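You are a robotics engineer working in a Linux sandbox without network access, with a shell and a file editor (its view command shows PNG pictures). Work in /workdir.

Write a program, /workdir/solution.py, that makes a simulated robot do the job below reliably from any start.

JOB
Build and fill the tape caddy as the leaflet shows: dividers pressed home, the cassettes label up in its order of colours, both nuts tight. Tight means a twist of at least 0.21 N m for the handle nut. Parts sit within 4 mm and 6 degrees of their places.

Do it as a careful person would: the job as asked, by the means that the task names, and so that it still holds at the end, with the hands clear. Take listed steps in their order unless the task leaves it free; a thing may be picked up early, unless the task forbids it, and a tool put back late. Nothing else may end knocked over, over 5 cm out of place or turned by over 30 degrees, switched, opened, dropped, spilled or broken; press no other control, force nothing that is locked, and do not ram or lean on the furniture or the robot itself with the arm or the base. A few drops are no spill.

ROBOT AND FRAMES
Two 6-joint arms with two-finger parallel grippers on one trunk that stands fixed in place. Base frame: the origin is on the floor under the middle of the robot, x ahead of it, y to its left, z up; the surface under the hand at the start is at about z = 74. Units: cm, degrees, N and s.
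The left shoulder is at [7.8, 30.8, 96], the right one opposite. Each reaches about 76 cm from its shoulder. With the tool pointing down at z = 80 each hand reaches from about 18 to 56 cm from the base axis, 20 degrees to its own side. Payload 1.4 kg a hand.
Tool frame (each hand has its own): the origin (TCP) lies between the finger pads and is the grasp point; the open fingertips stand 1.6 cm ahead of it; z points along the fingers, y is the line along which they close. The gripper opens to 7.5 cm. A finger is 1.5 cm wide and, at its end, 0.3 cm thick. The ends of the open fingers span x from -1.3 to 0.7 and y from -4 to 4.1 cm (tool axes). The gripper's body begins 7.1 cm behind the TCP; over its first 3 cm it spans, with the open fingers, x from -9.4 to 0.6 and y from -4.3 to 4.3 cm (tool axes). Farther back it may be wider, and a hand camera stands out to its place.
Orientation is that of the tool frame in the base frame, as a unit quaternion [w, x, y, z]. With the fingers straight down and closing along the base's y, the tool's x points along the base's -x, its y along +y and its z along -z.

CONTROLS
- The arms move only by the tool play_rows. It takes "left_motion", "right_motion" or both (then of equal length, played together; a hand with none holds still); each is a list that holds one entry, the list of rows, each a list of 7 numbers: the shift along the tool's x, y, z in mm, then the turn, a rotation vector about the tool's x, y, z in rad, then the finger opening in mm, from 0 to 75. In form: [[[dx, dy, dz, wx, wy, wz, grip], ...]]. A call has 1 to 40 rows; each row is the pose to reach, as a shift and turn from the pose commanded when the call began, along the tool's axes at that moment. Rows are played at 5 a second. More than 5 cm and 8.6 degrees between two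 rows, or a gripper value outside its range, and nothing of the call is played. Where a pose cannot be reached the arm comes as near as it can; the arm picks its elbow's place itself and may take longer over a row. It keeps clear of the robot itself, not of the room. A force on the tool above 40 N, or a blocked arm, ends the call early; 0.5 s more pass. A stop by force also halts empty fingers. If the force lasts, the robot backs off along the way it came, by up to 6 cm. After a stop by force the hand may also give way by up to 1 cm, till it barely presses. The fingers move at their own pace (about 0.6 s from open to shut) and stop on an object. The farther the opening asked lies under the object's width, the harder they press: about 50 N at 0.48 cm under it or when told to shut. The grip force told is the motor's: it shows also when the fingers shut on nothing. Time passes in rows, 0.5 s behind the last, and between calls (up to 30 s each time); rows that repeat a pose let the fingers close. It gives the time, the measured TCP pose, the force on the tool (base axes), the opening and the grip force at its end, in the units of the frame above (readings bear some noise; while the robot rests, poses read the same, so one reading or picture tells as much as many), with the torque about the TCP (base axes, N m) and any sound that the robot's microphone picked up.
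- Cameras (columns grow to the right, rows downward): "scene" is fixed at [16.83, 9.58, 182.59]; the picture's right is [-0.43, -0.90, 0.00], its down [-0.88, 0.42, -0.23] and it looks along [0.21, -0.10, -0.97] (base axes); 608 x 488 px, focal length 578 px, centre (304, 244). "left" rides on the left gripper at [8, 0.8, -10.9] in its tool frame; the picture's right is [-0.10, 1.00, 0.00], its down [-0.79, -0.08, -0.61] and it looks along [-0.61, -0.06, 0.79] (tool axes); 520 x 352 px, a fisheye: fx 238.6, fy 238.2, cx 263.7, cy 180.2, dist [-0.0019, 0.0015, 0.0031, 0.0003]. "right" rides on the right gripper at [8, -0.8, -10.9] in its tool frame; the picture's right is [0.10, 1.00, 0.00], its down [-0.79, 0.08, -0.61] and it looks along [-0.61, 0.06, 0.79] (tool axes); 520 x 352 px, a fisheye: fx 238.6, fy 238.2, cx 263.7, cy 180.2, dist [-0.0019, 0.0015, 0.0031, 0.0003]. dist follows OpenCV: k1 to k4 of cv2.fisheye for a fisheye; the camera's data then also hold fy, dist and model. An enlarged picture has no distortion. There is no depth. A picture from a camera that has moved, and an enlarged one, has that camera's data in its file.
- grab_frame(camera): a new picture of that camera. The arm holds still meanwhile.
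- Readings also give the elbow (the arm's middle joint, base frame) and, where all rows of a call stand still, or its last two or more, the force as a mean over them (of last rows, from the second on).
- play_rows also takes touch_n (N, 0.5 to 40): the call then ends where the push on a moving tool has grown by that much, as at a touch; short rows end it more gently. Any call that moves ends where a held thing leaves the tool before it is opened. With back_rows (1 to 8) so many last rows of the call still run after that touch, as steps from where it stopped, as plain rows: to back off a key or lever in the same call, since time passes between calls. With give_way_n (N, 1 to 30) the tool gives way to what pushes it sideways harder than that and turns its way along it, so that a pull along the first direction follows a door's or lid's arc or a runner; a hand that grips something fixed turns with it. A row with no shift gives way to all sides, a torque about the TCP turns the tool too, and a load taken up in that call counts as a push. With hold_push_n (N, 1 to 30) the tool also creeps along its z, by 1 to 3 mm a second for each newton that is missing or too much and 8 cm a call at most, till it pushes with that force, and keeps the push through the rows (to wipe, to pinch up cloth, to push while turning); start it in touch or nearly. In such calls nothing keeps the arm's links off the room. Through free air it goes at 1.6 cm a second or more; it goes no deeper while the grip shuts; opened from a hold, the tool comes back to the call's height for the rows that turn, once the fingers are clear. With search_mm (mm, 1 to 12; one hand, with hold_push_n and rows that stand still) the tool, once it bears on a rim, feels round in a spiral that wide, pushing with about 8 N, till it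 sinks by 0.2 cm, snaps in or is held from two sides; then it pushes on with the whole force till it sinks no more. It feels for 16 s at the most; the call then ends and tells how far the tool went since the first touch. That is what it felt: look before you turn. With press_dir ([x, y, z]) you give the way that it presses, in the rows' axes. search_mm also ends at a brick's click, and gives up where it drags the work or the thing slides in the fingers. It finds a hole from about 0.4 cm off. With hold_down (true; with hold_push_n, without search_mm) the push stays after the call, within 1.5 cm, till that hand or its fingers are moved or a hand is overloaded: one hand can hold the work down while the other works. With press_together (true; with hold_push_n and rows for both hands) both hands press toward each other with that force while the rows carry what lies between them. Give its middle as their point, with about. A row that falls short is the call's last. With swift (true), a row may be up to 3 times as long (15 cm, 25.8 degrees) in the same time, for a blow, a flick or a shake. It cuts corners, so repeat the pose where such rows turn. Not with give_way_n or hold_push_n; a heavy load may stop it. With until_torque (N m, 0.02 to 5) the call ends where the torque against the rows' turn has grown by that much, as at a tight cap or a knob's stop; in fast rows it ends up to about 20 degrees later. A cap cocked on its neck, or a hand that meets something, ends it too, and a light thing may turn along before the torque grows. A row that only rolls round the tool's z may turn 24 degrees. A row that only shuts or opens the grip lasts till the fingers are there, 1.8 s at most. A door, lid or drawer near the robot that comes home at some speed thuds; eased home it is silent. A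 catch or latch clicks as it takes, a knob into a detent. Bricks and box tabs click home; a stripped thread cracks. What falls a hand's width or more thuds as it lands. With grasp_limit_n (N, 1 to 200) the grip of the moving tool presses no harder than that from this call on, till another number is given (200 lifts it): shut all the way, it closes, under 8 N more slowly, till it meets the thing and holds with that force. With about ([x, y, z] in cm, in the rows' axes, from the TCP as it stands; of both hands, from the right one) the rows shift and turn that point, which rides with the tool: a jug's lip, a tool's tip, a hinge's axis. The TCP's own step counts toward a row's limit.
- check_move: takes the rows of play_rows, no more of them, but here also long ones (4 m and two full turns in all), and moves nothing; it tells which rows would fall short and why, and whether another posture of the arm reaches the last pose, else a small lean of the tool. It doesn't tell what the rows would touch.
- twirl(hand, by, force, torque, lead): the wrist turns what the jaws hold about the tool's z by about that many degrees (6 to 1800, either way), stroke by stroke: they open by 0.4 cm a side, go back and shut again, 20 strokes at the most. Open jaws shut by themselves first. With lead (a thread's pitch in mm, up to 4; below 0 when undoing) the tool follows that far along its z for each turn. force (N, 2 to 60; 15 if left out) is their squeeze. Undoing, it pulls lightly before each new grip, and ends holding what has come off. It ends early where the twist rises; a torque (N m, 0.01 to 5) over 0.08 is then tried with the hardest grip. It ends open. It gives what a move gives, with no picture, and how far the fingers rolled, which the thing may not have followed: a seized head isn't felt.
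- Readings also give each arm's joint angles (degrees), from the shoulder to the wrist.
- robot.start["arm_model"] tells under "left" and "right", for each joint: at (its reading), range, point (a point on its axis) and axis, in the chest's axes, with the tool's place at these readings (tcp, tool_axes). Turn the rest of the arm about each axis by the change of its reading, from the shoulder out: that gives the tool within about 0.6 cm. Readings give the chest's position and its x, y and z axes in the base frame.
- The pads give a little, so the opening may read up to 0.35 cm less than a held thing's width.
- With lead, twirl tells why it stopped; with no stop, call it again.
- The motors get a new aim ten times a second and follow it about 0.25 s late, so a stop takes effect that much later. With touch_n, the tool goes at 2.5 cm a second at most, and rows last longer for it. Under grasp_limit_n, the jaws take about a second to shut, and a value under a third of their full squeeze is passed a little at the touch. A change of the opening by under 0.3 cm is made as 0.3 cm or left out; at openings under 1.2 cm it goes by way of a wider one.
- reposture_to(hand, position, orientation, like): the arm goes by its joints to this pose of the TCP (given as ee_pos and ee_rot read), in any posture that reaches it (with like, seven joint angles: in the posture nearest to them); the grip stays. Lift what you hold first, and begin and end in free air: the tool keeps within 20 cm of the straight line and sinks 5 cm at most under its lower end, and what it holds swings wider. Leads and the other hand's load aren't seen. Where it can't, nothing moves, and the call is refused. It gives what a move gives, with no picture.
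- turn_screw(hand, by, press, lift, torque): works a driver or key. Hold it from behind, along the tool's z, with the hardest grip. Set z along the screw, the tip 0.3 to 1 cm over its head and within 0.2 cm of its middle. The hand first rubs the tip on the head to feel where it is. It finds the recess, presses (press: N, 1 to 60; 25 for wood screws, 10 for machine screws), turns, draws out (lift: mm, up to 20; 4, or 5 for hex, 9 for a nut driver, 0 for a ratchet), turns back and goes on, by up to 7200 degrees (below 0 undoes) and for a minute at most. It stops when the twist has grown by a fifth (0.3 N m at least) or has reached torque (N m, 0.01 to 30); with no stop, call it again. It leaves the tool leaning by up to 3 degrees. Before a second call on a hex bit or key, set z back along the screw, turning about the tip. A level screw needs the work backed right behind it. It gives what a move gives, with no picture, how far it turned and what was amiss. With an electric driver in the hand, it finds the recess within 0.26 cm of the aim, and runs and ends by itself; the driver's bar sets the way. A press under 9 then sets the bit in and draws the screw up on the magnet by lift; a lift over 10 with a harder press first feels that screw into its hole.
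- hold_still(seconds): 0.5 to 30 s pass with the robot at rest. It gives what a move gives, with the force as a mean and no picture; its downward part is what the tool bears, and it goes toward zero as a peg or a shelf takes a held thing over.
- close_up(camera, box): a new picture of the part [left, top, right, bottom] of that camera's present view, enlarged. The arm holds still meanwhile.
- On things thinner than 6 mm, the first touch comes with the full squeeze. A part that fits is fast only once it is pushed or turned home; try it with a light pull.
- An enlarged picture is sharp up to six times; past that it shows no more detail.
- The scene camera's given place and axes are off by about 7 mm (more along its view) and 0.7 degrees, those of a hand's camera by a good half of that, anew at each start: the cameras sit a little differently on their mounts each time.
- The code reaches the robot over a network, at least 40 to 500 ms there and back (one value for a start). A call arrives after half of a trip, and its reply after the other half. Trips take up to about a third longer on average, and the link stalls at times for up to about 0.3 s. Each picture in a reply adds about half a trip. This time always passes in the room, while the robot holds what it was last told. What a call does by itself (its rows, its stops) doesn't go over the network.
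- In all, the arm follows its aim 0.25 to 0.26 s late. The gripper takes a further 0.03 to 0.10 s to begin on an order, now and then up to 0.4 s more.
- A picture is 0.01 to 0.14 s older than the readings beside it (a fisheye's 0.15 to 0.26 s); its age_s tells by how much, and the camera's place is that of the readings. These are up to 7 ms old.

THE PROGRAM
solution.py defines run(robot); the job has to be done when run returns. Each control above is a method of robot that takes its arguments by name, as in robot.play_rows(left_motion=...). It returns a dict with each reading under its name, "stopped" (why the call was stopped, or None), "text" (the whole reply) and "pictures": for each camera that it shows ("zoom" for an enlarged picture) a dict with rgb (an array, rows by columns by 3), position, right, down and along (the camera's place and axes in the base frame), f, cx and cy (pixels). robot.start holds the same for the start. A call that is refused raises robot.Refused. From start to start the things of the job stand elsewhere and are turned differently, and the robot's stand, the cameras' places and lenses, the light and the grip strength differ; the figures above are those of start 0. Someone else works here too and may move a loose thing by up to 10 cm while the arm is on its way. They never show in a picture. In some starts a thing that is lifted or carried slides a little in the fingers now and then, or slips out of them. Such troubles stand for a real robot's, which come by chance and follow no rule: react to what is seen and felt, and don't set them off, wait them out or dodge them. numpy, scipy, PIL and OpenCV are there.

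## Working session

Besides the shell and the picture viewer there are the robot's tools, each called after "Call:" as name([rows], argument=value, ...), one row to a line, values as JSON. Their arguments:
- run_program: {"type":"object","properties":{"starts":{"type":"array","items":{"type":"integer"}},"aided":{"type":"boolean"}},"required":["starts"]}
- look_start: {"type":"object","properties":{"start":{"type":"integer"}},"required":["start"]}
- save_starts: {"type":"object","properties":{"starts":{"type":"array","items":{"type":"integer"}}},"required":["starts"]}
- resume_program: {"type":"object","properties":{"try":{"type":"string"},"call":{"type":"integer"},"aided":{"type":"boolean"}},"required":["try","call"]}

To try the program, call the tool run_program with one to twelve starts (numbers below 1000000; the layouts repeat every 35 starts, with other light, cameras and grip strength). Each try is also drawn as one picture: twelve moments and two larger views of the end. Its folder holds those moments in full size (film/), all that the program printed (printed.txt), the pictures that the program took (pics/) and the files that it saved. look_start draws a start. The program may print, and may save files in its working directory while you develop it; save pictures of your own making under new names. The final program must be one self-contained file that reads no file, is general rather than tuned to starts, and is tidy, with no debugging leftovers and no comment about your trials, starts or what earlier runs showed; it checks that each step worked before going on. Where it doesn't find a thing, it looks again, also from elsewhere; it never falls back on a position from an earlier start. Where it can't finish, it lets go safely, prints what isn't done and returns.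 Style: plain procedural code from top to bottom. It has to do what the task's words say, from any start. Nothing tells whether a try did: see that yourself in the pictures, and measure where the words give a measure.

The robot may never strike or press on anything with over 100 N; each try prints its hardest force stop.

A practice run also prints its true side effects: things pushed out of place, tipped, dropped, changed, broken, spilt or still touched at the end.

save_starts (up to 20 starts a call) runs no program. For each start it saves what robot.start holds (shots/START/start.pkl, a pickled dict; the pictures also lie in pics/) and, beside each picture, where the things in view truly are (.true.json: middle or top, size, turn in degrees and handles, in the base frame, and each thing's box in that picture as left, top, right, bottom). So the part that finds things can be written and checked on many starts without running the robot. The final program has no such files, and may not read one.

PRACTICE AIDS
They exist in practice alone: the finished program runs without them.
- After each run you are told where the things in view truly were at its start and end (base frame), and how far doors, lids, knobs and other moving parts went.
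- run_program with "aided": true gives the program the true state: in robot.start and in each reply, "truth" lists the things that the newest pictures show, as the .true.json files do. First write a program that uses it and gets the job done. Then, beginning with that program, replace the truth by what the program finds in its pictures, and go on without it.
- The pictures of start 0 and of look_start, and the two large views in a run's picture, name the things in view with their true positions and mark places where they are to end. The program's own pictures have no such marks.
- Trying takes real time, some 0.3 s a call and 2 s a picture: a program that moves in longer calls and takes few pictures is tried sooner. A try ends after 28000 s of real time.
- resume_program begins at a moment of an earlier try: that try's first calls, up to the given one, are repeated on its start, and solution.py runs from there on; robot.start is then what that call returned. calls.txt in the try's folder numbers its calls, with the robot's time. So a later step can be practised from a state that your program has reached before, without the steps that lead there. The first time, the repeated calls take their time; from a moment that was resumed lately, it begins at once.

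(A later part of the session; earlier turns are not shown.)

```bash
cd /workdir; cat src/track.py src/look.py
```

```text
# ---------------------------------------------------------------- matching a model's edges to a picture

def expected_colour(solids, index, normal, directions, up):
    """Log colours of what rays meet; rays that meet no solid and point down meet the table."""
    paints = np.array([PAINT.get(s["paint"], (np.nan,) * 3) for _, s in solids] + [PAINT["table"]], float)[index]
    paints[(index < 0) & (directions @ up > -0.2)] = np.nan
    shade = np.where(index < 0, 1.0, np.clip(normal @ up, -0.3, 1))[:, None]
    return np.log(paints * (np.array([0.52, 0.58, 0.6]) * (1 - shade) + shade) + 8)


def edge_samples(pic, T, shape, others, step=14.0):
    """The visible edge points of a body at T in the camera's frame, with the colour step to expect at each."""
    own = spread_out(shape, T)
    P, tangent, edge = [np.zeros((0, 3))], [np.zeros((0, 3))], [np.zeros(0, int)]
    for Ts, s in own:
        if s["edges"]:
            for p, t in outline(s, inv(Ts)[:3, 3], step * np.linalg.norm(Ts[:3, 3]) / pic["f"]):
                P.append(apply(Ts, p))
                tangent.append(t @ Ts[:3, :3].T)
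                edge.append(np.full(len(p), len(edge)))
    P, tangent, edge = np.vstack(P), np.vstack(tangent), np.concatenate(edge)
    uv = project(pic, P)
    along = unit(project(pic, P + 0.01 * tangent) - uv)
    keep = (P[:, 2] > 2) & in_view(pic, uv, 3)
    P, uv, along, edge = P[keep], uv[keep], along[keep], edge[keep]
    across = along[:, ::-1] * [1, -1]
    solids, n, dist = own + others, len(P), np.linalg.norm(P, axis=1)
    side = across * (1.2 + 0.04 * pic["f"] / dist)[:, None]
    directions = rays(pic, np.vstack([uv + side, uv - side, uv]))
    depth, index, normal = cast(np.zeros(3), directions, solids)
    robot = np.array([s["paint"] == "robot" for _, s in solids] + [False])[index] & (depth < np.tile(dist, 3) + 1.5)
    colour = expected_colour(solids, index, normal, directions, pic["up"])
    mine = (index >= 0) & (index < len(own))
    a, b = slice(0, n), slice(n, 2 * n)
    keep = (depth[2 * n:] > dist - 0.3 - 2 * dist / pic["f"]) & (mine[a] | mine[b]) & ~robot[a] & ~robot[b]
    change = colour[a] - colour[b]
    change += 1.5 * (change - change.mean(1, keepdims=True))
    size = np.linalg.norm(change, axis=1)
    keep &= ~((size < 0.05) & (np.sum(normal[a] * normal[b], 1) > 0.9))
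    known = size > 0.25
    change = np.where(known[:, None], change / (size[:, None] + 1e-9), 0.0)
    return dict(X=apply(inv(T), P[keep]), across=across[keep], change=change[keep], known=known[keep],
                edge=edge[keep], dist=dist[keep])


def pixel_rates(pic, T, X):
    """Pixels of body points and how they move with the body's six degrees of freedom."""
    uv = project(pic, apply(T, X))
    return uv, np.stack([(project(pic, apply(moved(T, d), X)) - uv) / 1e-4 for d in np.eye(6) * 1e-4], -1)


def step_strength(step, m):
    """How strongly relative colour steps (samples, places, rgb) look like the expected ones."""
    step = 2.5 * step - 0.5 * (step[..., :1] + step[..., 1:2] + step[..., 2:])
    signed = np.einsum("nkc,nc->nk", step, m["change"].astype(np.float32))
    return np.where(m["known"][:, None], signed, 0.7 * np.sqrt(np.einsum("nkc,nkc->nk", step, step)))


def coarse_match(pic, T, cov, sample):
    """Search the poses that cov allows for the one whose edges fit best, from blurred to sharp."""
    root, rng = np.linalg.cholesky(cov + 1e-12 * np.eye(6)), np.random.default_rng(0)
    T0, centre, width = T, np.zeros(6), 1.15 * np.eye(6)
    for _ in range(9):
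        T = moved(T0, root @ centre)
        m = sample(T, 22.0)
        if len(m["X"]) < 4:
            return T
        some = rng.permutation(len(m["X"]))[:130]
        m = {k: v[some] for k, v in m.items()}
        uv, J = pixel_rates(pic, T, m["X"])
        draws = rng.standard_normal((600, 6)) @ width.T
        draws[0] = 0
        slide = (J @ root).astype(np.float32) @ draws.T.astype(np.float32)
        scatter = np.median(np.linalg.norm(slide[:, :, :60], axis=1))
        if scatter < 2.2:
            return T
        sigma = 2.0 ** np.clip(np.round(np.log2(scatter / 4)), 0, 3)
        at, side = uv[:, None] + slide.transpose(0, 2, 1), 1.3 * sigma * m["across"][:, None]
        a, b = pick_pixels(smooth(pic, sigma), at + side), pick_pixels(smooth(pic, sigma), at - side)
        score = 60 * np.tanh(step_strength(2 * (a - b) / (a + b + 16), m) / 0.45).mean(0)
        best = draws[np.argsort(0.5 * np.sum((centre + draws) ** 2, 1) - score)[:14]]
        lead = 0.6 * best[0] + 0.4 * best[:4].mean(0)
        centre = centre + lead
        width = np.linalg.cholesky(0.55 * (best - lead).T @ (best - lead) / len(best) + 0.15 * width @ width.T)
    return moved(T0, root @ centre)


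def edge_offsets(pic, T, m, reach):
    """How far across each edge sample the picture's edge lies, and how much it is to be trusted."""
    uv, J = pixel_rates(pic, T, m["X"])
    t = np.arange(-reach - 1.5, reach + 1.6, 0.5)
    along = m["across"][:, ::-1] * [-1, 1]
    at = uv[:, None] + t[:, None] * m["across"][:, None]
    profile = sum(pick_pixels(smooth(pic, 0.8), at + k * along[:, None]) for k in (-1.5, 0, 1.5)) / 3
    strength = step_strength((profile[:, 4:] - profile[:, :-4]) / (profile.mean(1, keepdims=True) + 12), m)
    t, left, mid, right = t[3:-3], strength[:, :-2], strength[:, 1:-1], strength[:, 2:]
    peak = (mid >= left) & (mid > right) & (mid > 0.035)
    k = np.argmax(np.where(peak, np.sqrt(np.abs(mid)) * np.exp(-0.5 * (t / (0.7 * reach)) ** 2), 0), 1)
    i = np.arange(len(uv))
    bend = left[i, k] - 2 * mid[i, k] + right[i, k] - 1e-9
    found = t[k] + 0.25 * np.clip((left[i, k] - right[i, k]) / bend, -1, 1)
    trust = np.where(peak[i, k], np.clip(mid[i, k] / 0.15, 0, 1), 0.0)
    return found, trust, np.einsum("nc,ncd->nd", m["across"], J)


def match(pic, T0, cov, sample):
    """Fit a body's pose in the camera's frame. Gives the pose, its covariance, the share of edges found and
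    their number. sample(T, step) gives the body's edge points."""
    T = coarse_match(pic, T0, cov, sample)
    prior = np.linalg.inv(cov + 1e-12 * np.eye(6))
    for reach in (7.0, 4.5, 3.0):
        m = sample(T, 12.0)
        if len(m["X"]) < 4:
            return T0, cov, 0.0, 0
        found, trust, J = edge_offsets(pic, T, m, reach)
        noise = np.hypot(0.35, 0.015 * pic["f"] / m["dist"])
        weight = trust / np.maximum(np.bincount(m["edge"])[m["edge"]] / 3, 1) / noise ** 2
        d = np.zeros(6)
        for scale in (0.5, 0.35, 0.25, 0.2, 0.2):
            w = weight / (1 + ((found - J @ d) / np.maximum(scale * reach, 1.3 * noise)) ** 2) ** 2
            info = prior + J.T @ (J * w[:, None])
            d = np.linalg.solve(info, J.T @ (w * found) - prior @ offset(T0, T))
        T = moved(T, d)
    return T, np.linalg.inv(info), np.mean((np.abs(found - J @ d) < 0.6 + 1.8 * noise) & (trust > 0.3)), len(found)


# ---------------------------------------------------------------- looking

def log(*words):
    pass


def adopt(pic, camera):
    """Tie a new picture to the filter; a hand camera's place tells that arm's joint readings."""
    if camera in HANDS:
        note_joints(camera, inverse(camera, camera_pose(pic) @ inv(ARM[camera]["mount"]))[0])
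    return dict(pic, camera=camera)


def surroundings(pic, without=()):
    """All known solids near a picture's field of view, in the camera's frame."""
    view = inv(where(pic["camera"] + " camera"))
    pic["up"] = view[:3, 2]
    solids = [pair for hand in HANDS for pair in arm_solids(hand, hand != pic["camera"])]
    for name, thing in THING.items():
        if name not in without and not thing.get("lost"):
            solids += spread_out(thing["shape"], where(name))
    h, w = pic["rgb"].shape[:2]
    corners = rays(pic, np.array([[0, 0], [w, 0], [0, h], [w, h]], float))
    axis = unit(corners.mean(0))
    opening = np.arccos((corners @ axis).min())
    near = []
    for T, s in solids:
        T = view @ T
        dist = np.linalg.norm(T[:3, 3])
        if dist < s["reach"] or np.arccos(T[:3, 3] @ axis / dist) < opening + np.arcsin(s["reach"] / dist) + 0.1:
            near.append((T, s))
    return near


def picture_noise(name, T):
    """What one picture cannot tell about a thing's pose: mostly its distance, and more so for a small thing."""
    size = 2 * THING[name]["shape"][0]["reach"]
    sight = inv(T)[:3, 3]
    cov = variances(0.008, 0.03 + 1.2 / size)
    cov[:3, :3] += np.outer(sight, sight) * (0.015 / size) ** 2
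    return cov


def fit_thing(pic, name, extra=0.0):
    """Match a thing in a picture near where the filter expects it, without yet believing the result."""
    T0, H, cov = relative(pic["camera"] + " camera", name)
    cov = cov + picture_noise(name, T0)
    others, shape = surroundings(pic, [name]), THING[name]["shape"]
    T, after, share, count = match(pic, T0, cov + extra, lambda T, step: edge_samples(pic, T, shape, others, step))
    change = offset(T0, T)
    return dict(H=H, before=cov + extra, after=after, change=change, share=share, count=count,
                surprise=change @ np.linalg.solve(cov, change))


def believe(fit):
    update_filter(fit["H"], fit["before"], fit["change"], fit["after"])


def corners_of(name):
    thing = THING[name]
    signs = np.array(np.meshgrid([-1, 1], [-1, 1], [-1, 1])).reshape(3, -1).T
    return apply(where(name), np.vstack([apply(T, signs * half) for T, half in thing["blocks"]]))


def snapshot(camera, points=None, border=8):
    """A new picture: the camera's whole view, or an enlarged one of the part that holds the points."""
    robot = LINK["robot"]
    if points is not None:
        lens = ARM[camera]["lens"] if camera in HANDS else ROOM["lens"]
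        h, w = lens["rgb"].shape[:2]
        P = apply(inv(where(camera + " camera")), points)
        uv = project(lens, P[P[:, 2] > 1])
        if len(uv):
            low, high = np.clip(uv.min(0) - border, 0, [w, h]), np.clip(uv.max(0) + border, 0, [w, h])
            middle, half = (low + high) / 2, np.maximum((high - low) / 2, w / 13)
            frame_box = np.clip(np.r_[middle - half, middle + half], 0, [w, h, w, h]).astype(int)
            if (high - low).min() > 4 and half.max() < (150 if camera in HANDS else 280):
                return adopt(robot.close_up(camera=camera, box=frame_box.tolist())["pictures"]["zoom"], camera)
    return adopt(robot.grab_frame(camera=camera)["pictures"][camera], camera)


FINGER_OUTER = [(0.6, y, z) for y, z in ((4.18, 0.6), (4.29, 0), (4.43, -0.8), (4.69, -1.6), (5.11, -2.6), (5.94, -4.6))]
FINGER_INNER = [(x, 3.75, z) for x, z in ((-4.33, -3.8), (-3.72, -3), (-3.07, -2), (-2.44, -1), (-1.85, 0))]
FINGER_TIP = [(0.6, 3.86, 1.54), (0.6, 3.88, 1.54)]


def calibrate_mount(hand, pics):
    """Find where the camera sits from the open fingers' outline in the mean of several pictures."""
    pic = {key: pics[0][key] for key in ("f", "fy", "cx", "cy", "dist")}
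    pic["rgb"] = np.mean([p["rgb"] for p in pics], 0)
    X, tangent, edge = [], [], []
    for s in (-1, 1):
        for chain in (FINGER_OUTER, FINGER_INNER, FINGER_TIP):
            for a, b in zip(np.array(chain) * [1, s, 1], np.array(chain[1:]) * [1, s, 1]):
                X += [a + (b - a) * k for k in (0.17, 0.5, 0.83)]
                tangent += [s * unit(b - a)] * 3
                edge += [len(edge)] * 3

    def sample(T, step):
        P = apply(T, X)
        along = unit(project(pic, apply(T, np.array(X) + 0.01 * np.array(tangent))) - project(pic, P))
        return dict(X=np.array(X), across=along[:, ::-1] * [1, -1], change=np.full((len(X), 3), 3 ** -0.5),
                    known=np.ones(len(X), bool), edge=np.array(edge), dist=np.linalg.norm(P, axis=1))

    T0, H, cov = relative(hand + " camera", hand)
    cov = cov + variances(0.04, 0.6)
    T, after, share, _ = match(pic, T0, cov, sample)
    log("mount", hand, share, T[:3, 3], T0[:3, 3])
    if share > 0.6:
        update_filter(H, cov, offset(T0, T), after)
    return share > 0.6


def find_view(hand, points, distances, liking=None, hidden=(), seed=0, slopes=(28, 85)):
    """A posture from which the hand's camera sees the points well, or None. liking(sight) adds a cost."""
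    rng, n = np.random.default_rng(seed), 5000
    target = (points.min(0) + points.max(0)) / 2
    az, slope = rng.uniform(0, 2 * np.pi, n), rng.uniform(*slopes, n) * DEG
    sight = -np.column_stack([np.cos(slope) * np.cos(az), np.cos(slope) * np.sin(az), np.sin(slope)])
    right = unit(np.cross(sight, rng.standard_normal((n, 3))))
    aim = Rotation.from_rotvec(np.column_stack([rng.uniform(-24, -8, n), rng.uniform(-10, 10, n), np.zeros(n)]) * DEG)
    C = pose(np.stack([right, np.cross(sight, right), sight], -1) @ aim.as_matrix(),
             target - sight * rng.uniform(*distances, (n, 1)))
    q, room = solve(hand, C @ inv(VALUE[hand + " camera"]))
    cost = travel(ARM[hand]["joints"], q) / 60 + (liking(sight) if liking else 0) + 0.1 * np.maximum(12 - room, 0)
    order = np.flatnonzero(room > 4)
    order = order[np.argsort(cost[order])][:300]
    order = order[posture_gap(hand, q[order], obstacles()) > 2.5] if len(order) else order
    solids = [pair for name, thing in THING.items() if name not in hidden
              for pair in spread_out(thing["shape"][:1], where(name))] + arm_solids(other(hand))
    own = spread_out(hand_shape(round(ARM[hand]["gap"], 1)), inv(VALUE[hand + " camera"]))
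    if ARM[hand]["held"]:
        own += spread_out(THING[ARM[hand]["held"]]["shape"][:1], inv(VALUE[hand + " camera"]) @ VALUE[ARM[hand]["held"]])
    best = (np.inf, None)
    for k in order[:60]:
        if cost[k] > best[0]:
            break
        P = apply(inv(C[k]), points)
        dist = np.linalg.norm(P, axis=1)
        seen = in_view(ARM[hand]["lens"], project(ARM[hand]["lens"], P), 12) & (cast(0 * UP, unit(P), own)[1] < 0)
        seen &= cast(C[k, :3, 3], unit(points - C[k, :3, 3]), solids)[0] > dist - 0.4
        if cost[k] + 6 * (1 - seen.mean()) < best[0] and seen.mean() > 0.3:
            best = (cost[k] + 6 * (1 - seen.mean()), q[k])
    return best[1]


def read_holes(pic, name):
    """Find which face of a divider or an upright has the dowel holes, and make that its bottom."""
    T = relative(pic["camera"] + " camera", name)[0]
    solids, top = surroundings(pic, [name]), SIZE[THING[name]["kind"]][2] / 2
    for side in (-1, 1):
        spots = np.array([[(dx, y + dy, side * top) for dx in (-0.1, 0, 0.1) for dy in (-0.1, 0, 0.1)]
                          for y in (-DOWEL, DOWEL, -1.0, 1.0)])
        P = apply(T, spots)
        dist, uv = np.linalg.norm(P, axis=-1), project(pic, P)
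        facing = -side * unit(P[0, 4]) @ T[:3, 2]
        seen = in_view(pic, uv[:, 4], 4) & (cast(0 * UP, unit(P[:, 4]), solids)[0] > dist[:, 4] - 0.3)
        if facing < 0.3 or facing * pic["f"] / dist.mean() < 7:
            continue
        light = pick_pixels(smooth(pic, 0.8), uv).sum(-1).mean(-1)
        ratios = [light[k] / light[k + 2] for k in (0, 1) if seen[k] and seen[k + 2]]
        log("holes", name, side, facing, np.array(ratios))
        if ratios and (max(ratios) < 0.72 or min(ratios) > 0.86):
            if (max(ratios) < 0.72) == (side > 0):
                turn_block(name, pose(rot([np.pi, 0, 0]), 0 * UP))
            THING[name]["oriented"] = True
            return
```

```bash
cd /workdir; cat src/move.py src/plan.py
```

```text
# ---------------------------------------------------------------- moving without touching

ROOM = {"fixed": [(shift([4, 0, 85]), np.array([12.0, 42.0, 8.0])), (shift([40, 85, 100]), np.array([60.0, 20.0, 60.0]))]}
LINK = {}


def other(hand):
    return HANDS[hand == "left"]


def obstacles(without=()):
    boxes = list(ROOM["fixed"])
    for name, thing in THING.items():
        if name not in without and PARENT[name] not in HANDS:
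            T = where(name)
            boxes += [(T @ Tb, half) for Tb, half in thing["blocks"]]
    return boxes


def place_balls(T, balls):
    points = balls[:, :3] @ np.swapaxes(T[..., :3, :3], -1, -2) + T[..., None, :3, 3]
    return np.concatenate([points, np.broadcast_to(balls[:, 3:], points.shape[:-1] + (1,))], -1)


def box_gap(points, T, half):
    d = np.abs((points - T[:3, 3]) @ T[:3, :3]) - half
    return np.linalg.norm(np.maximum(d, 0), axis=-1) + np.minimum(d.max(-1), 0)


def clearance(balls, boxes, limit=3.0):
    """The least distance, up to limit, from balls (..., n, 4) to the table and the boxes."""
    flat = balls.reshape(-1, 4)
    x, y, low, wide = flat[:, 0], flat[:, 1], flat[:, 2] - flat[:, 3] - limit, flat[:, 3] + limit
    gap = np.minimum(low + limit - TABLE, limit)
    if len(flat):
        left, right = (flat[:, :2] - wide[:, None]).min(0), (flat[:, :2] + wide[:, None]).max(0)
        for T, half in boxes:
            reach, c = np.abs(T[:3, :3]) @ half, T[:3, 3]
            if (c[:2] + reach[:2] > left).all() and (c[:2] - reach[:2] < right).all():
                near = np.flatnonzero((low < c[2] + reach[2]) & (np.abs(y - c[1]) < reach[1] + wide))
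                near = near[np.abs(x[near] - c[0]) < reach[0] + wide[near]]
                gap[near] = np.minimum(gap[near], box_gap(flat[near, :3], T, half) - flat[near, 3])
    return gap.reshape(balls.shape[:-1]).min(-1)


def tool_at(hand, q):
    return foot_error(hand) @ forward(hand, q + VALUE[hand + " zero"])[0]


def carried_balls(hand):
    balls = hand_balls(hand, round(max(ARM[hand]["gap"], ARM[hand]["grip"] / 10), 1))
    held = ARM[hand]["held"]
    return balls if held is None else np.vstack([balls, place_balls(VALUE[held], part_balls(THING[held]["kind"]))])


def bulk(hand, q):
    """A whole arm as a few big balls, to keep the two arms apart."""
    side = 0.85 if hand == "left" else -0.85
    tool = [(0, 0, 0, 3.0), (-2, 3, -4, 4.0), (-2, -3, -4, 4.0), (-7, 3, -7, 4.0), (-7, -3, -7, 4.0),
            (-4.4, 0, -12, 4.5), (3, side, -12, 2.5), (8.6, side, -11.8, 2.5)]
    held = ARM[hand]["held"]
    if held is not None:
        tool += [(*p[:3], 1.0) for p in place_balls(VALUE[held], part_balls(THING[held]["kind"]))[::5]]
    return np.concatenate([place_balls(tool_at(hand, q), np.array(tool)), arm_balls(hand, q)], -2)


def arms_gap(mine, theirs):
    d = np.linalg.norm(mine[..., :, None, :3] - theirs[:, :3], axis=-1) - mine[..., :, None, 3] - theirs[:, 3]
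    return d.min((-1, -2))


def posture_gap(hand, q, boxes, limit=3.0):
    """The clearance of an arm, with what it carries, from the room and from the other arm."""
    gap = clearance(np.concatenate([place_balls(tool_at(hand, q), carried_balls(hand)), arm_balls(hand, q)[..., :-2, :]],
                                   -2), boxes, limit)
    return np.minimum(gap, arms_gap(bulk(hand, q), bulk(other(hand), ARM[other(hand)]["joints"])) - 1.5)


def travel(a, b):
    """About how far the gripper moves between two postures, in cm."""
    return np.linalg.norm((b - a) * [50, 50, 38, 25, 22, 12], axis=-1)


def between(a, b, step):
    n = int(travel(a, b) / step) + 1
    return a + np.outer(np.arange(1, n + 1) / n, b - a)


def find_route(hand, goal):
    """Corner postures of a clear way to the goal posture, or None. The margin may shrink near both ends."""
    start, boxes, rng = ARM[hand]["joints"], obstacles(), np.random.default_rng(0)
    ends = posture_gap(hand, np.array([start, goal]), boxes)

    def clear(corners, margin):
        for step in (6.0, 1.0):
            q = np.vstack([between(a, b, step) for a, b in zip(corners, corners[1:])])
            need = np.minimum(margin, np.minimum(ends[0] - 0.15 + 0.12 * travel(start, q),
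                                                 ends[1] - 0.15 + 0.12 * travel(goal, q)))
            if (posture_gap(hand, q, boxes) < need).any():
                return False
        return True

    def above(q, height):
        """A posture higher up, its tool leaning further if the wrist's range asks for it."""
        T = tool_at(hand, q)
        out = unit((T[:3, 3] - ARM[hand]["foot"]) * [1, 1, 0])
        for lean in np.arange(0, 50, 8) * DEG:
            up, room = solve(hand, pose(rot(lean * np.cross(out, UP)) @ T[:3, :3], T[:3, 3] + height * UP))
            if room > 1:
                return up
        return q + np.array([0, -height / 50, 0, 0, 0, 0])

    low, high = ARM[hand]["range"].T + np.array([[0.05], [-0.05]])
    routes = [[start, goal]]
    routes += [[start, above(start, a), above(goal, b), goal] for a in (0, 4, 9, 15, 22) for b in (0, 4, 9, 15, 22)]
    routes.sort(key=lambda corners: sum(map(travel, corners, corners[1:])))
    for margin in (2.5, 1.2):
        for corners in routes:
            if clear(corners, margin):
                return corners
        for k in range(120):
            first, last = above(start, rng.uniform(0, 18)), above(goal, rng.uniform(0, 18))
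            via = (first + last) / 2 + rng.normal([0, -0.2, 0, 0, 0, 0], [0.25, 0.2, 0.3, 0.4, 0.4, 0.4])
            corners = [start, first, np.clip(via, low, high), last, goal]
            if clear(corners, margin):
                return corners
    return None


def take_in(reply):
    for hand in HANDS:
        note_joints(hand, inverse(hand, read_pose(reply, hand))[0])
        ARM[hand]["gap"] = reply[hand + "_finger_gap"]
    return reply


def cut_short(reply):
    return bool(reply["stopped"]) or any("reach" in key for key in reply)


def play(hand, poses, **options):
    """Play commanded poses as rows, in as many calls as it takes. Gives the last reply."""
    a, poses = ARM[hand], list(poses)
    while True:
        rows = []
        for T in poses[:40]:
            d = offset(a["command"], T)
            if np.linalg.norm(d[3:]) > 2.6:
                break
            rows.append([float(x) for x in (*(10 * d[:3]), *d[3:], a["grip"])])
        reply = take_in(LINK["robot"].play_rows(**{hand + "_motion": [rows]}, **options))
        a["command"], poses = poses[len(rows) - 1], poses[len(rows):]
        if cut_short(reply):
            a["command"] = read_pose(reply, hand)
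        if cut_short(reply) or not poses:
            return reply


def rows_through(hand, postures, step):
    """Commanded poses along a fine chain of postures: at most step cm apart, and closer at both ends."""
    T = np.concatenate([ARM[hand]["command"][None], forward(hand, postures)[0]])
    d = inv(T[:-1]) @ T[1:]
    turn = np.arccos(np.clip((np.trace(d[:, :3, :3], axis1=1, axis2=2) - 1) / 2, -1, 1))
    length = np.r_[0, np.cumsum(np.maximum(np.linalg.norm(d[:, :3, 3], axis=1) / step, turn / (6.5 * DEG)))]
    marks, at = [], 0.0
    while at < length[-1]:
        at += min(1.0, 0.3 + 0.6 * at, 0.25 + 0.4 * (length[-1] - at))
        marks.append(min(np.searchsorted(length, at), len(T) - 1))
    return list(T[marks]) + [T[-1]]


def go(hand, goal):
    """Move to a posture round whatever is in the way. Tells whether it got there."""
    corners = find_route(hand, goal)
    if corners is None:
        return False
    corners[0] = inverse(hand, ARM[hand]["command"])[0]
    chain = np.vstack([between(a, b, 0.25) for a, b in zip(corners, corners[1:])])
    return not cut_short(play(hand, rows_through(hand, chain, 3.0 if ARM[hand]["held"] else 4.2)))


def line(A, B, step, turn=4 * DEG):
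    d = offset(A, B)
    n = int(max(np.linalg.norm(d[:3]) / step, np.linalg.norm(d[3:]) / turn)) + 1
    return [moved(A, d * k / n) for k in range(1, n + 1)]


def reading_for(hand, T):
    return forward(hand, solve_exactly(hand, T))[0]


def slide(hand, T, step=1.0, **options):
    """Move the true tool straight to T."""
    goal = reading_for(hand, T)
    return play(hand, line(ARM[hand]["command"], goal, step) + [goal], **options)


def set_grip(hand, cm, **options):
    ARM[hand]["grip"] = float(np.clip(10 * cm, 0, 75))
    return play(hand, [ARM[hand]["command"]] * 3, **options)


# ---------------------------------------------------------------- choosing grasps and regrasps

PAD = np.array([(x, z) for z in np.arange(1.45, -1.6, -0.3) for x in np.arange(0.45, -0.7 - 0.85 * (1.6 - z), -0.3)])
ROUND = ("nut", "bottle")


@lru_cache(None)
def grasps(kind):
    """Tool poses in a part's frame, with the width to grip, the opening to come with and a cost for each."""
    half, found = np.array(SIZE[kind]) / 2, []
    angles = np.arange(72) * 5 * DEG
    for i in ([1] if kind in ROUND else np.flatnonzero(half < 3.5)):
        j, k = (i + 1) % 3, (i + 2) % 3
        face = np.array([half[j], 0.7 if kind in ROUND else half[k]])
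        if kind == "bottle":
            face[0] = 2.4
        spots = [np.linspace(-1, 1, min(2 * int(h / 1.6) + 3, 9)) * (h - min(0.9, 0.5 * h)) for h in face]
        if kind == "bottle":
            spots = [np.array([-1.5, -0.6, 0.3]), [0.0]]
        if kind == "nut":
            spots = [np.array([0.3, 0.42, 0.55]), [0.0]]
        for sign in ((1,) if kind in ROUND else (1, -1)):
            R = np.zeros((72, 3, 3))
            R[:, i, 1], R[:, j, 2], R[:, k, 2] = sign, np.cos(angles), np.sin(angles)
            R[:, :, 0] = np.cross(R[:, :, 1], R[:, :, 2])
            for u in spots[0]:
                for v in spots[1]:
                    centre = np.zeros(3)
                    centre[j], centre[k] = u, v
                    T = pose(R, centre - 1.0 * R[:, :, 2])
                    pads = place_balls(T, np.column_stack([PAD[:, 0], 0 * PAD[:, 0], PAD[:, 1], 0 * PAD[:, 0]]))
                    inside = (np.abs(pads[..., [j, k]]) < face).all(-1)
                    area = inside.mean(1) * len(PAD) * 0.09
                    middle = (pads[..., :3] * inside[..., None]).sum(1) / np.maximum(inside.sum(1), 1)[:, None]
                    palm = box_gap(place_balls(T, np.array([(x, 0, -5.6, 0) for x in range(-9, 2)]))[..., :3],
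                                   np.eye(4), half).min(1)
                    cost = 0.35 / np.maximum(area, 0.3) + 0.03 * np.linalg.norm(middle, axis=1) + 0.25 * (area > 5)
                    cost += 0.6 * (half[i] > 3.2)
                    ok = (area > 0.55) & (palm > 0.3)
                    found += [(g, 2 * half[i], c) for g, c in zip(T[ok], cost[ok])]
    if kind in ROUND:
        found = [(spin(a) @ g, w, c) for a in np.arange(24) * 15 * DEG for g, w, c in found if g[2, 2] < 0.1 or kind == "bottle"]
    T, width, cost = (np.array(v) for v in zip(*found))
    return T, width, np.minimum(width + (0.85 if kind == "cassette" else 1.5), 7.5), cost


@lru_cache(None)
def rests(kind):
    """The ways a part may be put down on the table, each with a cost for how easily it tips."""
    half = np.array(SIZE[kind]) / 2
    turns = [(0, 0, 0)]
    if kind not in ROUND:
        turns += [(0, np.pi / 2, 0), (0, -np.pi / 2, 0), (np.pi, 0, 0), (np.pi / 2, 0, 0), (-np.pi / 2, 0, 0)]
    found = []
    for turn in turns:
        R = rot(turn)
        extent = np.abs(R) @ half
        slender = extent[2] / extent[:2].min()
        if slender < 6.5:
            found.append((pose(R, UP * (TABLE + extent[2])), 0.04 * slender))
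    return found


@lru_cache(None)
def over_table(kind, rest):
    """The grasps that keep the gripper off the table, and its fingers level, when a part rests that way."""
    G, _, opening, _ = grasps(kind)
    T = rests(kind)[rest][0] @ G
    some = np.flatnonzero((np.abs(T[:, 2, 1]) < 0.1) & (T[:, 2, 2] < 0.1))
    return some[clearance(place_balls(T[some], hand_balls("left", 3.0)), []) > 0.17]


def reach_cost(hand, T, lifts):
    """A cost for tool poses from the arm's room in its joints, here and higher up; infinite where there is none."""
    room = np.min([solve(hand, shift(lift * UP) @ T)[1] for lift in lifts], 0)
    cost = 0.5 * np.clip(1 - room / 16, 0, 1) ** 2 + 0.15 * (1 + T[..., 2, 2]) + 0.6 * (room < 4)
    return np.where(room > 1.5, cost, np.inf)


def crowd_cost(hand, T, opening, lifts, boxes):
    """A cost for tool poses from how near the gripper and the arm come to other things."""
    gap = np.full(len(T), 1.5)
    for lift in lifts:
        for width in np.unique(opening):
            some = np.flatnonzero((opening == width) & (gap > 0.17))
            high = shift(lift * UP) @ T[some]
            balls = np.concatenate([place_balls(high, hand_balls(hand, width)),
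                                    arm_balls(hand, solve(hand, high)[0])[..., :5, :]], -2)
            gap[some] = np.minimum(gap[some], clearance(balls, boxes, 1.5))
    return np.where(gap > 0.17, 0.25 * (1 - gap / 1.5) + 0.06 / np.maximum(gap, 0.1), np.inf)


def free_spots(name, boxes, count):
    """Places on the table, spread out, with the most room round them."""
    x, y = np.meshgrid(np.arange(24, 62, 1.5), np.arange(-48, 48, 1.5))
    P = np.column_stack([x.ravel(), y.ravel(), np.full(x.size, TABLE + 0.5)])
    room = np.min([box_gap(P, T, half) for T, half in boxes], 0)
    edge = P[:, :2] @ ROOM["edge"][:2] - ROOM["edge"][2]
    near = [np.hypot(*(P - ARM[hand]["foot"])[:, :2].T) for hand in HANDS]
    need = np.sort(SIZE[THING[name]["kind"]])[2] / 2
    score = np.minimum(room, 11) - 0.4 * np.maximum(np.minimum(*near) - 42, 0) - 0.04 * np.maximum(np.maximum(*near) - 48, 0)
    score[(room < min(need, 5) + 1.5) | (edge < min(need, 5) + 2.5)] = -np.inf
    spots = []
    for k in range(count):
        shared = 0.5 * np.maximum(np.maximum(*near) - 48, 0) * (k % 3 == 1)
        best = np.argmax(score - shared)
        if np.isfinite(score[best]):
            spots.append(P[best] * [1, 1, 0])
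            score -= 6 * np.exp(-np.sum((P - P[best]) ** 2, 1) / 7.0 ** 2)
            score[best] = -np.inf
    return spots


def plan_transfer(name, goals, goal_lifts, goal_cost=None, spots=9):
    """The cheapest chain of picks and puts that brings a part to one of the goal poses.
    Gives the cost and a list of (hand, grasp index, pose to put the part at, whether that is a goal)."""
    kind, boxes = THING[name]["kind"], obstacles([name])
    G, _, opening, own = grasps(kind)
    pick_lifts = (0.0, 1.5, 3.5)
    places = [dict(T=where(name), lifts=pick_lifts, toll=0.0)] + [dict(T=T, lifts=goal_lifts, toll=0.0) for T in goals]
    for p in places:
        tool = p["T"] @ G
        p["some"] = np.flatnonzero((np.abs(tool[:, 2, 1]) < 0.5) & (tool[:, 2, 2] < 0.25))
    costs, checked = [], set()

    def add_costs(new):
        for p in new:
            tool = p["T"] @ G[p["some"]]
            cost = np.concatenate([reach_cost(hand, tool, p["lifts"][::len(p["lifts"]) - 1]) for hand in HANDS])
            index = np.r_[p["some"], p["some"] + len(G)]
            ok = np.isfinite(cost)
            costs.append([index[ok], cost[ok] + own[index[ok] % len(G)] + 0.5 + p["toll"]])

    def check(k):
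        index, cost = costs[k]
        for h, hand in enumerate(HANDS):
            some = np.flatnonzero((index // len(G) == h) & np.isfinite(cost))
            g = index[some] % len(G)
            cost[some] += crowd_cost(hand, places[k]["T"] @ G[g], opening[g], places[k]["lifts"], boxes)
            if goal_cost and 0 < k <= len(goals):
                cost[some] += goal_cost(hand, places[k]["T"], G[g])
        costs[k] = [index[np.isfinite(cost)], cost[np.isfinite(cost)]]
        checked.add(k)

    def cheapest():
        row = np.concatenate([np.full(len(c[0]), k) for k, c in enumerate(costs)])
        col, cost = (np.concatenate(v) for v in zip(*costs))
        at, trail, best = np.r_[0.0, np.full(len(costs) - 1, np.inf)], [], (np.inf, [])
        for _ in range(4):
            holding, put = np.full(2 * len(G), np.inf), np.full(len(costs), np.inf)
            np.minimum.at(holding, col, at[row] + cost)
            np.minimum.at(put, row, holding[col] + cost)
            trail.append((at, holding))
            at, k = put, 1 + np.argmin(put[1:len(goals) + 1])
            if put[k] < best[0]:
                total, chain = put[k], []
                for before, held in trail[::-1]:
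                    g = costs[k][0][np.argmin(held[costs[k][0]] + costs[k][1])]
                    chain.insert(0, (g, k))
                    k = row[col == g][np.argmin((before[row] + cost)[col == g])]
                best = (total, chain)
            if at.min() + 1 > best[0]:
                break
        return best

    add_costs(places)
    for k in range(len(places)):
        check(k)
    total, chain = cheapest()
    if total > 3.4 and spots and len(costs[0][0]) and any(len(c[0]) for c in costs[1:]):
        staged = [dict(T=shift(spot) @ spin(yaw) @ T, lifts=pick_lifts[::2], toll=toll + 0.15, some=over_table(kind, r))
                  for spot in free_spots(name, boxes, spots) for r, (T, toll) in enumerate(rests(kind))
                  for yaw in np.arange(0, 360, 20) * DEG]
        staged = [p for p in staged if fits_on_table(kind, p["T"], boxes)]
        places += staged
        add_costs(staged)
        for _ in range(150):
            total, chain = cheapest()
            doubtful = [k for _, k in chain if k not in checked]
            if not doubtful:
                break
            for k in doubtful:
                check(k)
        else:
            total, chain = np.inf, []
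    return total, [(HANDS[g // len(G)], g % len(G), places[k]["T"], k <= len(goals)) for g, k in chain]


def fits_on_table(kind, T, boxes):
    points = apply(T, part_balls(kind)[:, :3])
    if (points[:, :2] @ ROOM["edge"][:2] - ROOM["edge"][2]).min() < 1.5:
        return False
    near = [(Tb, half) for Tb, half in boxes if box_gap(T[:3, 3], Tb, half) < max(SIZE[kind]) / 2 + 4]
    return all(box_gap(points, Tb, half).min() > 1.2 for Tb, half in near)
```

```bash
cd /workdir; cat src/devrun.py src/devtruth.py src/exp0.py src/exp2.py dev.py
```

```text
import sys,pickle,time,os,traceback
np.set_printoptions(precision=2,suppress=True,linewidth=200)
DEV=dict(n=0,calls=0,t0=time.time(),clock=0,file=None)
def log(*w):
    print('[%d %.0fs %.0f]'%(DEV['calls'],DEV['clock'],time.time()-DEV['t0']),*[('%.3g'%x if isinstance(x,float) else x) for x in w],file=DEV['file'],flush=True)
def bgr(pic,scale=1): return cv2.resize(np.ascontiguousarray(pic['rgb'][...,::-1]),None,fx=scale,fy=scale,interpolation=cv2.INTER_CUBIC if scale>=1 else cv2.INTER_AREA)
def dots(im,uv,scale=1,col=(0,0,255),r=14):
    for u in uv: cv2.circle(im,(int(((u[0]+.5)*scale-.5)*16),int(((u[1]+.5)*scale-.5)*16)),r,col,-1,cv2.LINE_AA,4)
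    return im
def draw(pic,names=None,scale=1,im=None,col=(0,0,255),step=9.0):
    if im is None: im=bgr(pic,scale)
    for n in names or THING:
        T=relative(pic['camera']+' camera',n)[0]
        m=edge_samples(pic,T,THING[n]['shape'],surroundings(pic,[n]),step)
        dots(im,project(pic,apply(T,m['X'])),scale,col)
    return im
def keep(pic,names,tag=''):
    im=draw(pic,names) if names else bgr(pic); cv2.putText(im,'%d %s %s'%(DEV['calls'],pic['camera'],tag),(4,16),0,0.55,(255,0,255),2)
    cv2.imwrite('o%04d.jpg'%DEV['calls'],im)
STATE=lambda:(VALUE,BLOCK,PARENT,THING,FILTER,ARM,ROOM)
def checkpoint(tag=''):
    pickle.dump(STATE(),open('state%04d.pkl'%DEV['calls'],'wb')); log('checkpoint',tag)
def restore(path):
    for d,s in zip(STATE(),pickle.load(open(path,'rb'))): d.clear(); d.update(s)
    DEV['calls']=int(path[-8:-4])
class Spy:
    def __init__(s,robot): s.r=robot; s.start=robot.start; s.Refused=robot.Refused
    def __getattr__(s,name):
        f=getattr(s.r,name)
        def call(**kw):
            r=f(**kw); DEV['calls']+=1; DEV['clock']=r.get('clock',DEV['clock'])
            if 'truth' in r: DEV['truth']=r['truth']
            odd={k:v for k,v in r.items() if not k.startswith(('left_','right_','chest')) and 'joints allow' not in k and k not in('clock','pictures','text','truth','taken') and v is not None}
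            if odd: log(name,'ODD',odd)
            return r
        return call
def dev_begin(robot):
    DEV['file']=open('log.txt','w'); LINK['robot']=Spy(robot)
def add_truth(things,cm=0.1,deg=0.7):
    n={}
    for t in things:
        kind=t['name'].split()[-1]; col=t['name'].split()[0] if kind=='cassette' else None
        n[kind]=n.get(kind,0)+1
        name=col or (kind+' %d'%n[kind] if kind in('divider','upright') else kind)
        T=shift(t['centre'])@spin(t['yaw']*DEG)
        if kind=='base': T[2,3]=TABLE
        if t['tilt']==90: T=T@pose(rot([0,np.pi/2,0]),0*UP)
        if kind=='cassette': T[2,3]=78.05
        add_thing(name,kind,T,level_cov(T,cm,deg,0.5 if kind=='cassette' else 0.03),col)
def goal_poses(kind,x):
    z=dict(divider=PLATE+1.9,upright=PLATE+5.25,cassette=PLATE+3.45,handle=PLATE+11.3,nut=ROD_TOP+0.55,bottle=0.8+3.7)[kind]
    yaws=np.arange(24)*15*DEG if kind in ROUND else (0,np.pi)
    G=[where('base')@shift([x,0,z])@spin(a) for a in yaws]
    if kind=='handle': G+=[g@pose(rot([np.pi,0,0]),0*UP) for g in G]
    return G
def see(cam,names,points=None,tag='',border=8):
    pic=snapshot(cam,np.vstack([corners_of(n) for n in names]) if points is None else points,border)
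    for n in names:
        f=fit_thing(pic,n)
        log('see',cam,n,'share %.2f n %d surprise %.1f'%(f['share'],f['count'],f['surprise']),f['change']*[1,1,1,57,57,57])
        if f['share']>0.45 and f['count']>8: believe(f)
    keep(pic,names,tag)
    return pic
def calib():
    for hand in HANDS:
        pics=[];sights=[]
        for k in range(5):
            q=find_view(hand,corners_of('base'),(32,42) if k<2 else (24,36),lambda s:sum(3*np.exp(-np.sum((s-o)**2,1)/0.3) for o in sights)+0*s[:,0],['base'],seed=k)
            log('view',np.degrees(q),go(hand,q))
            sights.append(unit(where('base')[:3,3]-where(hand+' camera')[:3,3]))
            pic=snapshot(hand); pics.append(pic)
            f=fit_thing(pic,'base'); log('see',hand,'share %.2f n %d surprise %.1f'%(f['share'],f['count'],f['surprise']),f['change']*[1,1,1,57,57,57])
            if f['share']>0.45: believe(f)
            keep(pic,['base'])
        calibrate_mount(hand,pics)
        log('park',go(hand,np.radians([-25,-10,95,65,90,0])))
def err(hand,T):
    W=where(hand); return np.r_[(W[:3,3]-T[:3,3])*10,np.degrees(W[:3,:3]@offset(T,W)[3:])]
def settle(hand,T,tol=0.07,n=4):
    for k in range(n):
        e=err(hand,T)
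        if np.linalg.norm(e[:2])<tol*10 and abs(e[2])<1.5 and np.abs(e[3:]).max()<0.6: break
        play(hand,[moved(ARM[hand]['command'],0.7*offset(where(hand),T))]*2)
    log('settled',k,err(hand,T))
def nudge(hand,T,step=0.5,**o):
    goal=ARM[hand]['command']@inv(where(hand))@T
    return play(hand,line(ARM[hand]['command'],goal,step)+[goal],**o)
def up(h): return shift(h*UP)
def tell(tag,r,hand):
    log(tag,'pos',where(hand)[:3,3],'F',np.array(r.get(hand+'_mean force',r[hand+'_force'])),'M',np.array(r[hand+'_wrist_torque']),'gap',r[hand+'_finger_gap'],'grip',r[hand+'_grip_force'])
def pick(hand,name,g,force=30):
    kind=THING[name]['kind']; G,width,opening,_=grasps(kind)
    ARM[hand]['grip']=opening[g]*10
    log('go',go(hand,solve_exactly(hand,up(3.5)@where(name)@G[g])))
    see(hand,[name],tag='hover',border=14)
    T=where(name)@G[g]
    nudge(hand,up(1.5)@T,1.0); settle(hand,up(1.5)@T,0.12,2)
    r=nudge(hand,T,touch_n=10); tell('down',r,hand); log(err(hand,T))
    see(hand,[name],tag='low')
    r=set_grip(hand,0,grasp_limit_n=force); tell('shut',r,hand)
    rel=relative(hand,name)[0]
    i=np.argmax(np.abs(rel[1,:3])); ax=rel[:3,i]*np.sign(rel[1,i]); log('rel y',rel[1,3],'axis',ax)
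    rel=pose(rot(np.cross(ax,[0,1,0]))@rel[:3,:3],rel[:3,3]*[1,0,1])
    A=adjoint(pose(rel[:3,:3].T,0*UP))
    set_block(name,rel,A@variances([0.1,0.04,0.1],[0.5,1.5,0.5])@A.T,hand); ARM[hand]['held']=name
    r=slide(hand,up(3.5)@T); tell('lifted',r,hand)
    see(hand,[name],tag='held')
def put(hand,name,Tg,opening):
    T=Tg@inv(VALUE[name])
    log('go',go(hand,solve_exactly(hand,up(3.0)@T)))
    r=nudge(hand,up(0.5)@T,1.0); tell('above',r,hand)
    r=nudge(hand,up(-0.3)@T,0.15,touch_n=5); tell('touch',r,hand); log('part z err',where(name)[2,3]-Tg[2,3])
    r=set_grip(hand,opening); tell('open',r,hand)
    W=where(name); Tn=pose(Tg[:3,:3],[*W[:2,3],Tg[2,3]])
    set_block(name,Tn,level_cov(Tn,0.2,2.0)); ARM[hand]['held']=None
    slide(hand,up(3.5)@where(hand))
    see(hand,[name],tag='put',border=14)
def observe(hand,names,points):
    o=other(hand); mine=unit(points.mean(0)-where(hand+' camera')[:3,3])
    q=find_view(o,points,(20,32),lambda s:3*np.abs(s@mine)**2,names,slopes=(20,70))
    log('observer',None if q is None else go(o,q))
PARK=np.radians([-25,-10,95,65,90,0])
def run(robot):
    dev_begin(robot); restore('/workdir/runs/009_start0/state0023.pkl')
    name='divider 3'; hand='right'
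    n=where(name)[:3,2]
    go(hand,find_view(hand,corners_of(name),(16,24),lambda s:4*(np.abs(s@n)<0.55),[name]))
    pic=see(hand,[name]); read_holes(pic,name); log(THING[name].get('oriented'))
    x=MIDDLE+PITCH*0.5
    for step in range(4):
        cost,chain=plan_transfer(name,goal_poses('divider',x),(0,1.5,4.5),lambda h,T,G:2.0*(np.abs(G[:,0,1])<0.9)+1.5*(1+(T@G)[:,2,2]))
        log('plan',cost,[(h,g,T[:3,3],T[2,:3],goal) for h,g,T,goal in chain])
        hand,g,Tg,goal=chain[0]
        go(other(hand),PARK)
        pick(hand,name,g)
        if goal: break
        put(hand,name,Tg,grasps('divider')[2][g])
    rel=inv(where('base'))@Tg
    tool=lambda h:up(h)@where('base')@rel@inv(VALUE[name])
    log('go',go(hand,solve_exactly(hand,tool(4.5))))
    pts=lambda:np.vstack([corners_of(name),apply(where('base'),[[x+a,b,2] for a in(-4.5,4.5) for b in(-6.6,6.6)])])
    nudge(hand,tool(1.7),1.0)
    observe(hand,[name,'base'],pts())
    see(hand,['base',name],pts(),'own'); see(other(hand),['base',name],pts(),'obs')
    settle(hand,tool(1.45))
    see(hand,['base',name],pts(),'own'); see(other(hand),['base',name],pts(),'obs')
    settle(hand,tool(1.45))
    checkpoint()
    for h in (1.1,0.8,0.5,0.2,0,-0.2,-0.4,-0.6):
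        c=up(h-(1.45 if h==1.1 else last))@ARM[hand]['command']; last=h
        r=play(hand,[c]*3); tell('h %.1f'%h,r,hand); log('   part',offset(where('base')@rel,where(name))*[10,10,10,57,57,57])
    loosen(name,variances(0.1,2))
    see(other(hand),['base',name],pts(),'obs'); log('   part',offset(where('base')@rel,where(name))*[10,10,10,57,57,57])
import sys,pickle,json,os,time
MODS='kin state cam shapes parts track look'.split()+os.environ.get('MORE','').split()
for _m in MODS:
    exec(compile(open(f'/workdir/src/{_m}.py').read(),f'/workdir/src/{_m}.py','exec'))
np.set_printoptions(precision=3,suppress=True,linewidth=200)
def shot(s): return pickle.load(open(f'/workdir/shots/{s}/start.pkl','rb'))
def bgr(pic,scale=1): return cv2.resize(np.ascontiguousarray(pic['rgb'][...,::-1]),None,fx=scale,fy=scale,interpolation=cv2.INTER_CUBIC if scale>=1 else cv2.INTER_AREA)
def dots(im,uv,scale=1,col=(0,0,255),r=14):
    for u in uv: cv2.circle(im,(int(((u[0]+.5)*scale-.5)*16),int(((u[1]+.5)*scale-.5)*16)),r,col,-1,cv2.LINE_AA,4)
    return im
def draw(pic,names=None,scale=1,im=None,col=(0,0,255),step=7.0):
    if im is None: im=bgr(pic,scale)
    for n in names or THING:
        T=relative(pic['camera']+' camera',n)[0]
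        m=edge_samples(pic,T,THING[n]['shape'],surroundings(pic,[n]),step)
        dots(im,project(pic,apply(T,m['X'])),scale,col)
    return im
def sheet(ims,out,cols=4):
    h=max(i.shape[0] for i in ims); w=max(i.shape[1] for i in ims)
    ims=[np.pad(i,((0,h-i.shape[0]),(0,w-i.shape[1]),(0,0))) for i in ims]
    while len(ims)%cols: ims.append(ims[0]*0)
    cv2.imwrite(out,np.vstack([np.hstack(ims[i:i+cols]) for i in range(0,len(ims),cols)]))
def truth_of(s):
    out=[]
    for c in ('scene','right','left'):
        for t in json.load(open(f'/workdir/shots/{s}/pics/000_{c}.true.json'))['things']:
            if not any(t['centre']==o['centre'] for o in out): out.append(t)
    return out
exec(open('/workdir/src/devtruth.py').read())
def load_state(path='/workdir/v/state0.pkl'):
    for d,s in zip((VALUE,BLOCK,PARENT,THING,FILTER,ARM),pickle.load(open(path,'rb'))): d.clear(); d.update(s)
def sync(l):
    for h in HANDS: note_joints(h,inverse(h,read_pose(l['r'],h))[0]); ARM[h]['gap']=l['r'][h+'_finger_gap']
    return adopt(l['pic'],l['cam'])
def on_plane(pic,uv,z):
    C=where(pic['camera']+' camera'); d=rays(pic,np.array(uv,float))@C[:3,:3].T
    return C[:3,3]+d*((z-C[2,3])/d[...,2])[...,None]
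def all_points(pic,T,shape,step=12.0):
    P=[]
    for Ts,s in spread_out(shape,T):
        if s['edges']:
            for p,t in outline(s,inv(Ts)[:3,3],step*np.linalg.norm(Ts[:3,3])/pic['f']): P.append(apply(Ts,p))
    return np.vstack(P)
def fit_geometry(views,g,names,rounds=(10,8,6,5,4,3,3),sd=0.3):
    from scipy.spatial import cKDTree
    for reach in rounds:
        H=np.eye(len(names))/sd**2; b=np.zeros(len(names)); store=[]; allm=[]
        for v in views:
            pic,T=v['pic'],v['T']; make=lambda g:part_shape(v['kind'],v['colour'],g)
            m=edge_samples(pic,T,make(g),v['others'],12.0)
            if len(m['X'])<6: store.append(None); continue
            found,trust,J=edge_offsets(pic,T,m,reach)
            P=apply(T,m['X']); K=[]
            for n in names:
                Q=all_points(pic,T,make({**g,n:g[n]+1e-3})); d,i=cKDTree(Q).query(P)
                k=np.sum((project(pic,Q[i])-project(pic,P))*m['across'],1)/1e-3; k[d>0.02]=0; K.append(k)
            K=np.array(K).T
            w=trust/(1+(found/(0.4*reach))**2)**2/3
            pr=np.linalg.inv(v['cov'])
            A=J.T@(J*w[:,None])+pr; Bm=J.T@(K*w[:,None]); a=J.T@(w*found)-pr@offset(v['T0'],T)
            H+=K.T@(K*w[:,None])-Bm.T@np.linalg.solve(A,Bm); b+=K.T@(w*found)-Bm.T@np.linalg.solve(A,a)
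            store.append((A,Bm,a)); allm.append(found[trust>0.3])
        d=np.linalg.solve(H,b)
        for n,x in zip(names,d): g[n]+=x
        for v,s in zip(views,store):
            if s is not None: v['T']=moved(v['T'],np.linalg.solve(s[0],s[2]-s[1]@d))
    print('mad %.2f'%np.median(np.abs(np.concatenate(allm))),' '.join('%s=%.3f(%.3f)'%(n,g[n],s) for n,s in zip(names,np.sqrt(np.diag(np.linalg.inv(H))))))
    return g
def view_of(pic,n):
    T,H,cov=relative(pic['camera']+' camera',n)
    return dict(pic=pic,T=T,T0=T,cov=cov+variances(0.01,0.03),others=surroundings(pic,[n]),kind=THING[n]['kind'],colour=THING[n]['colour'],name=n)
```

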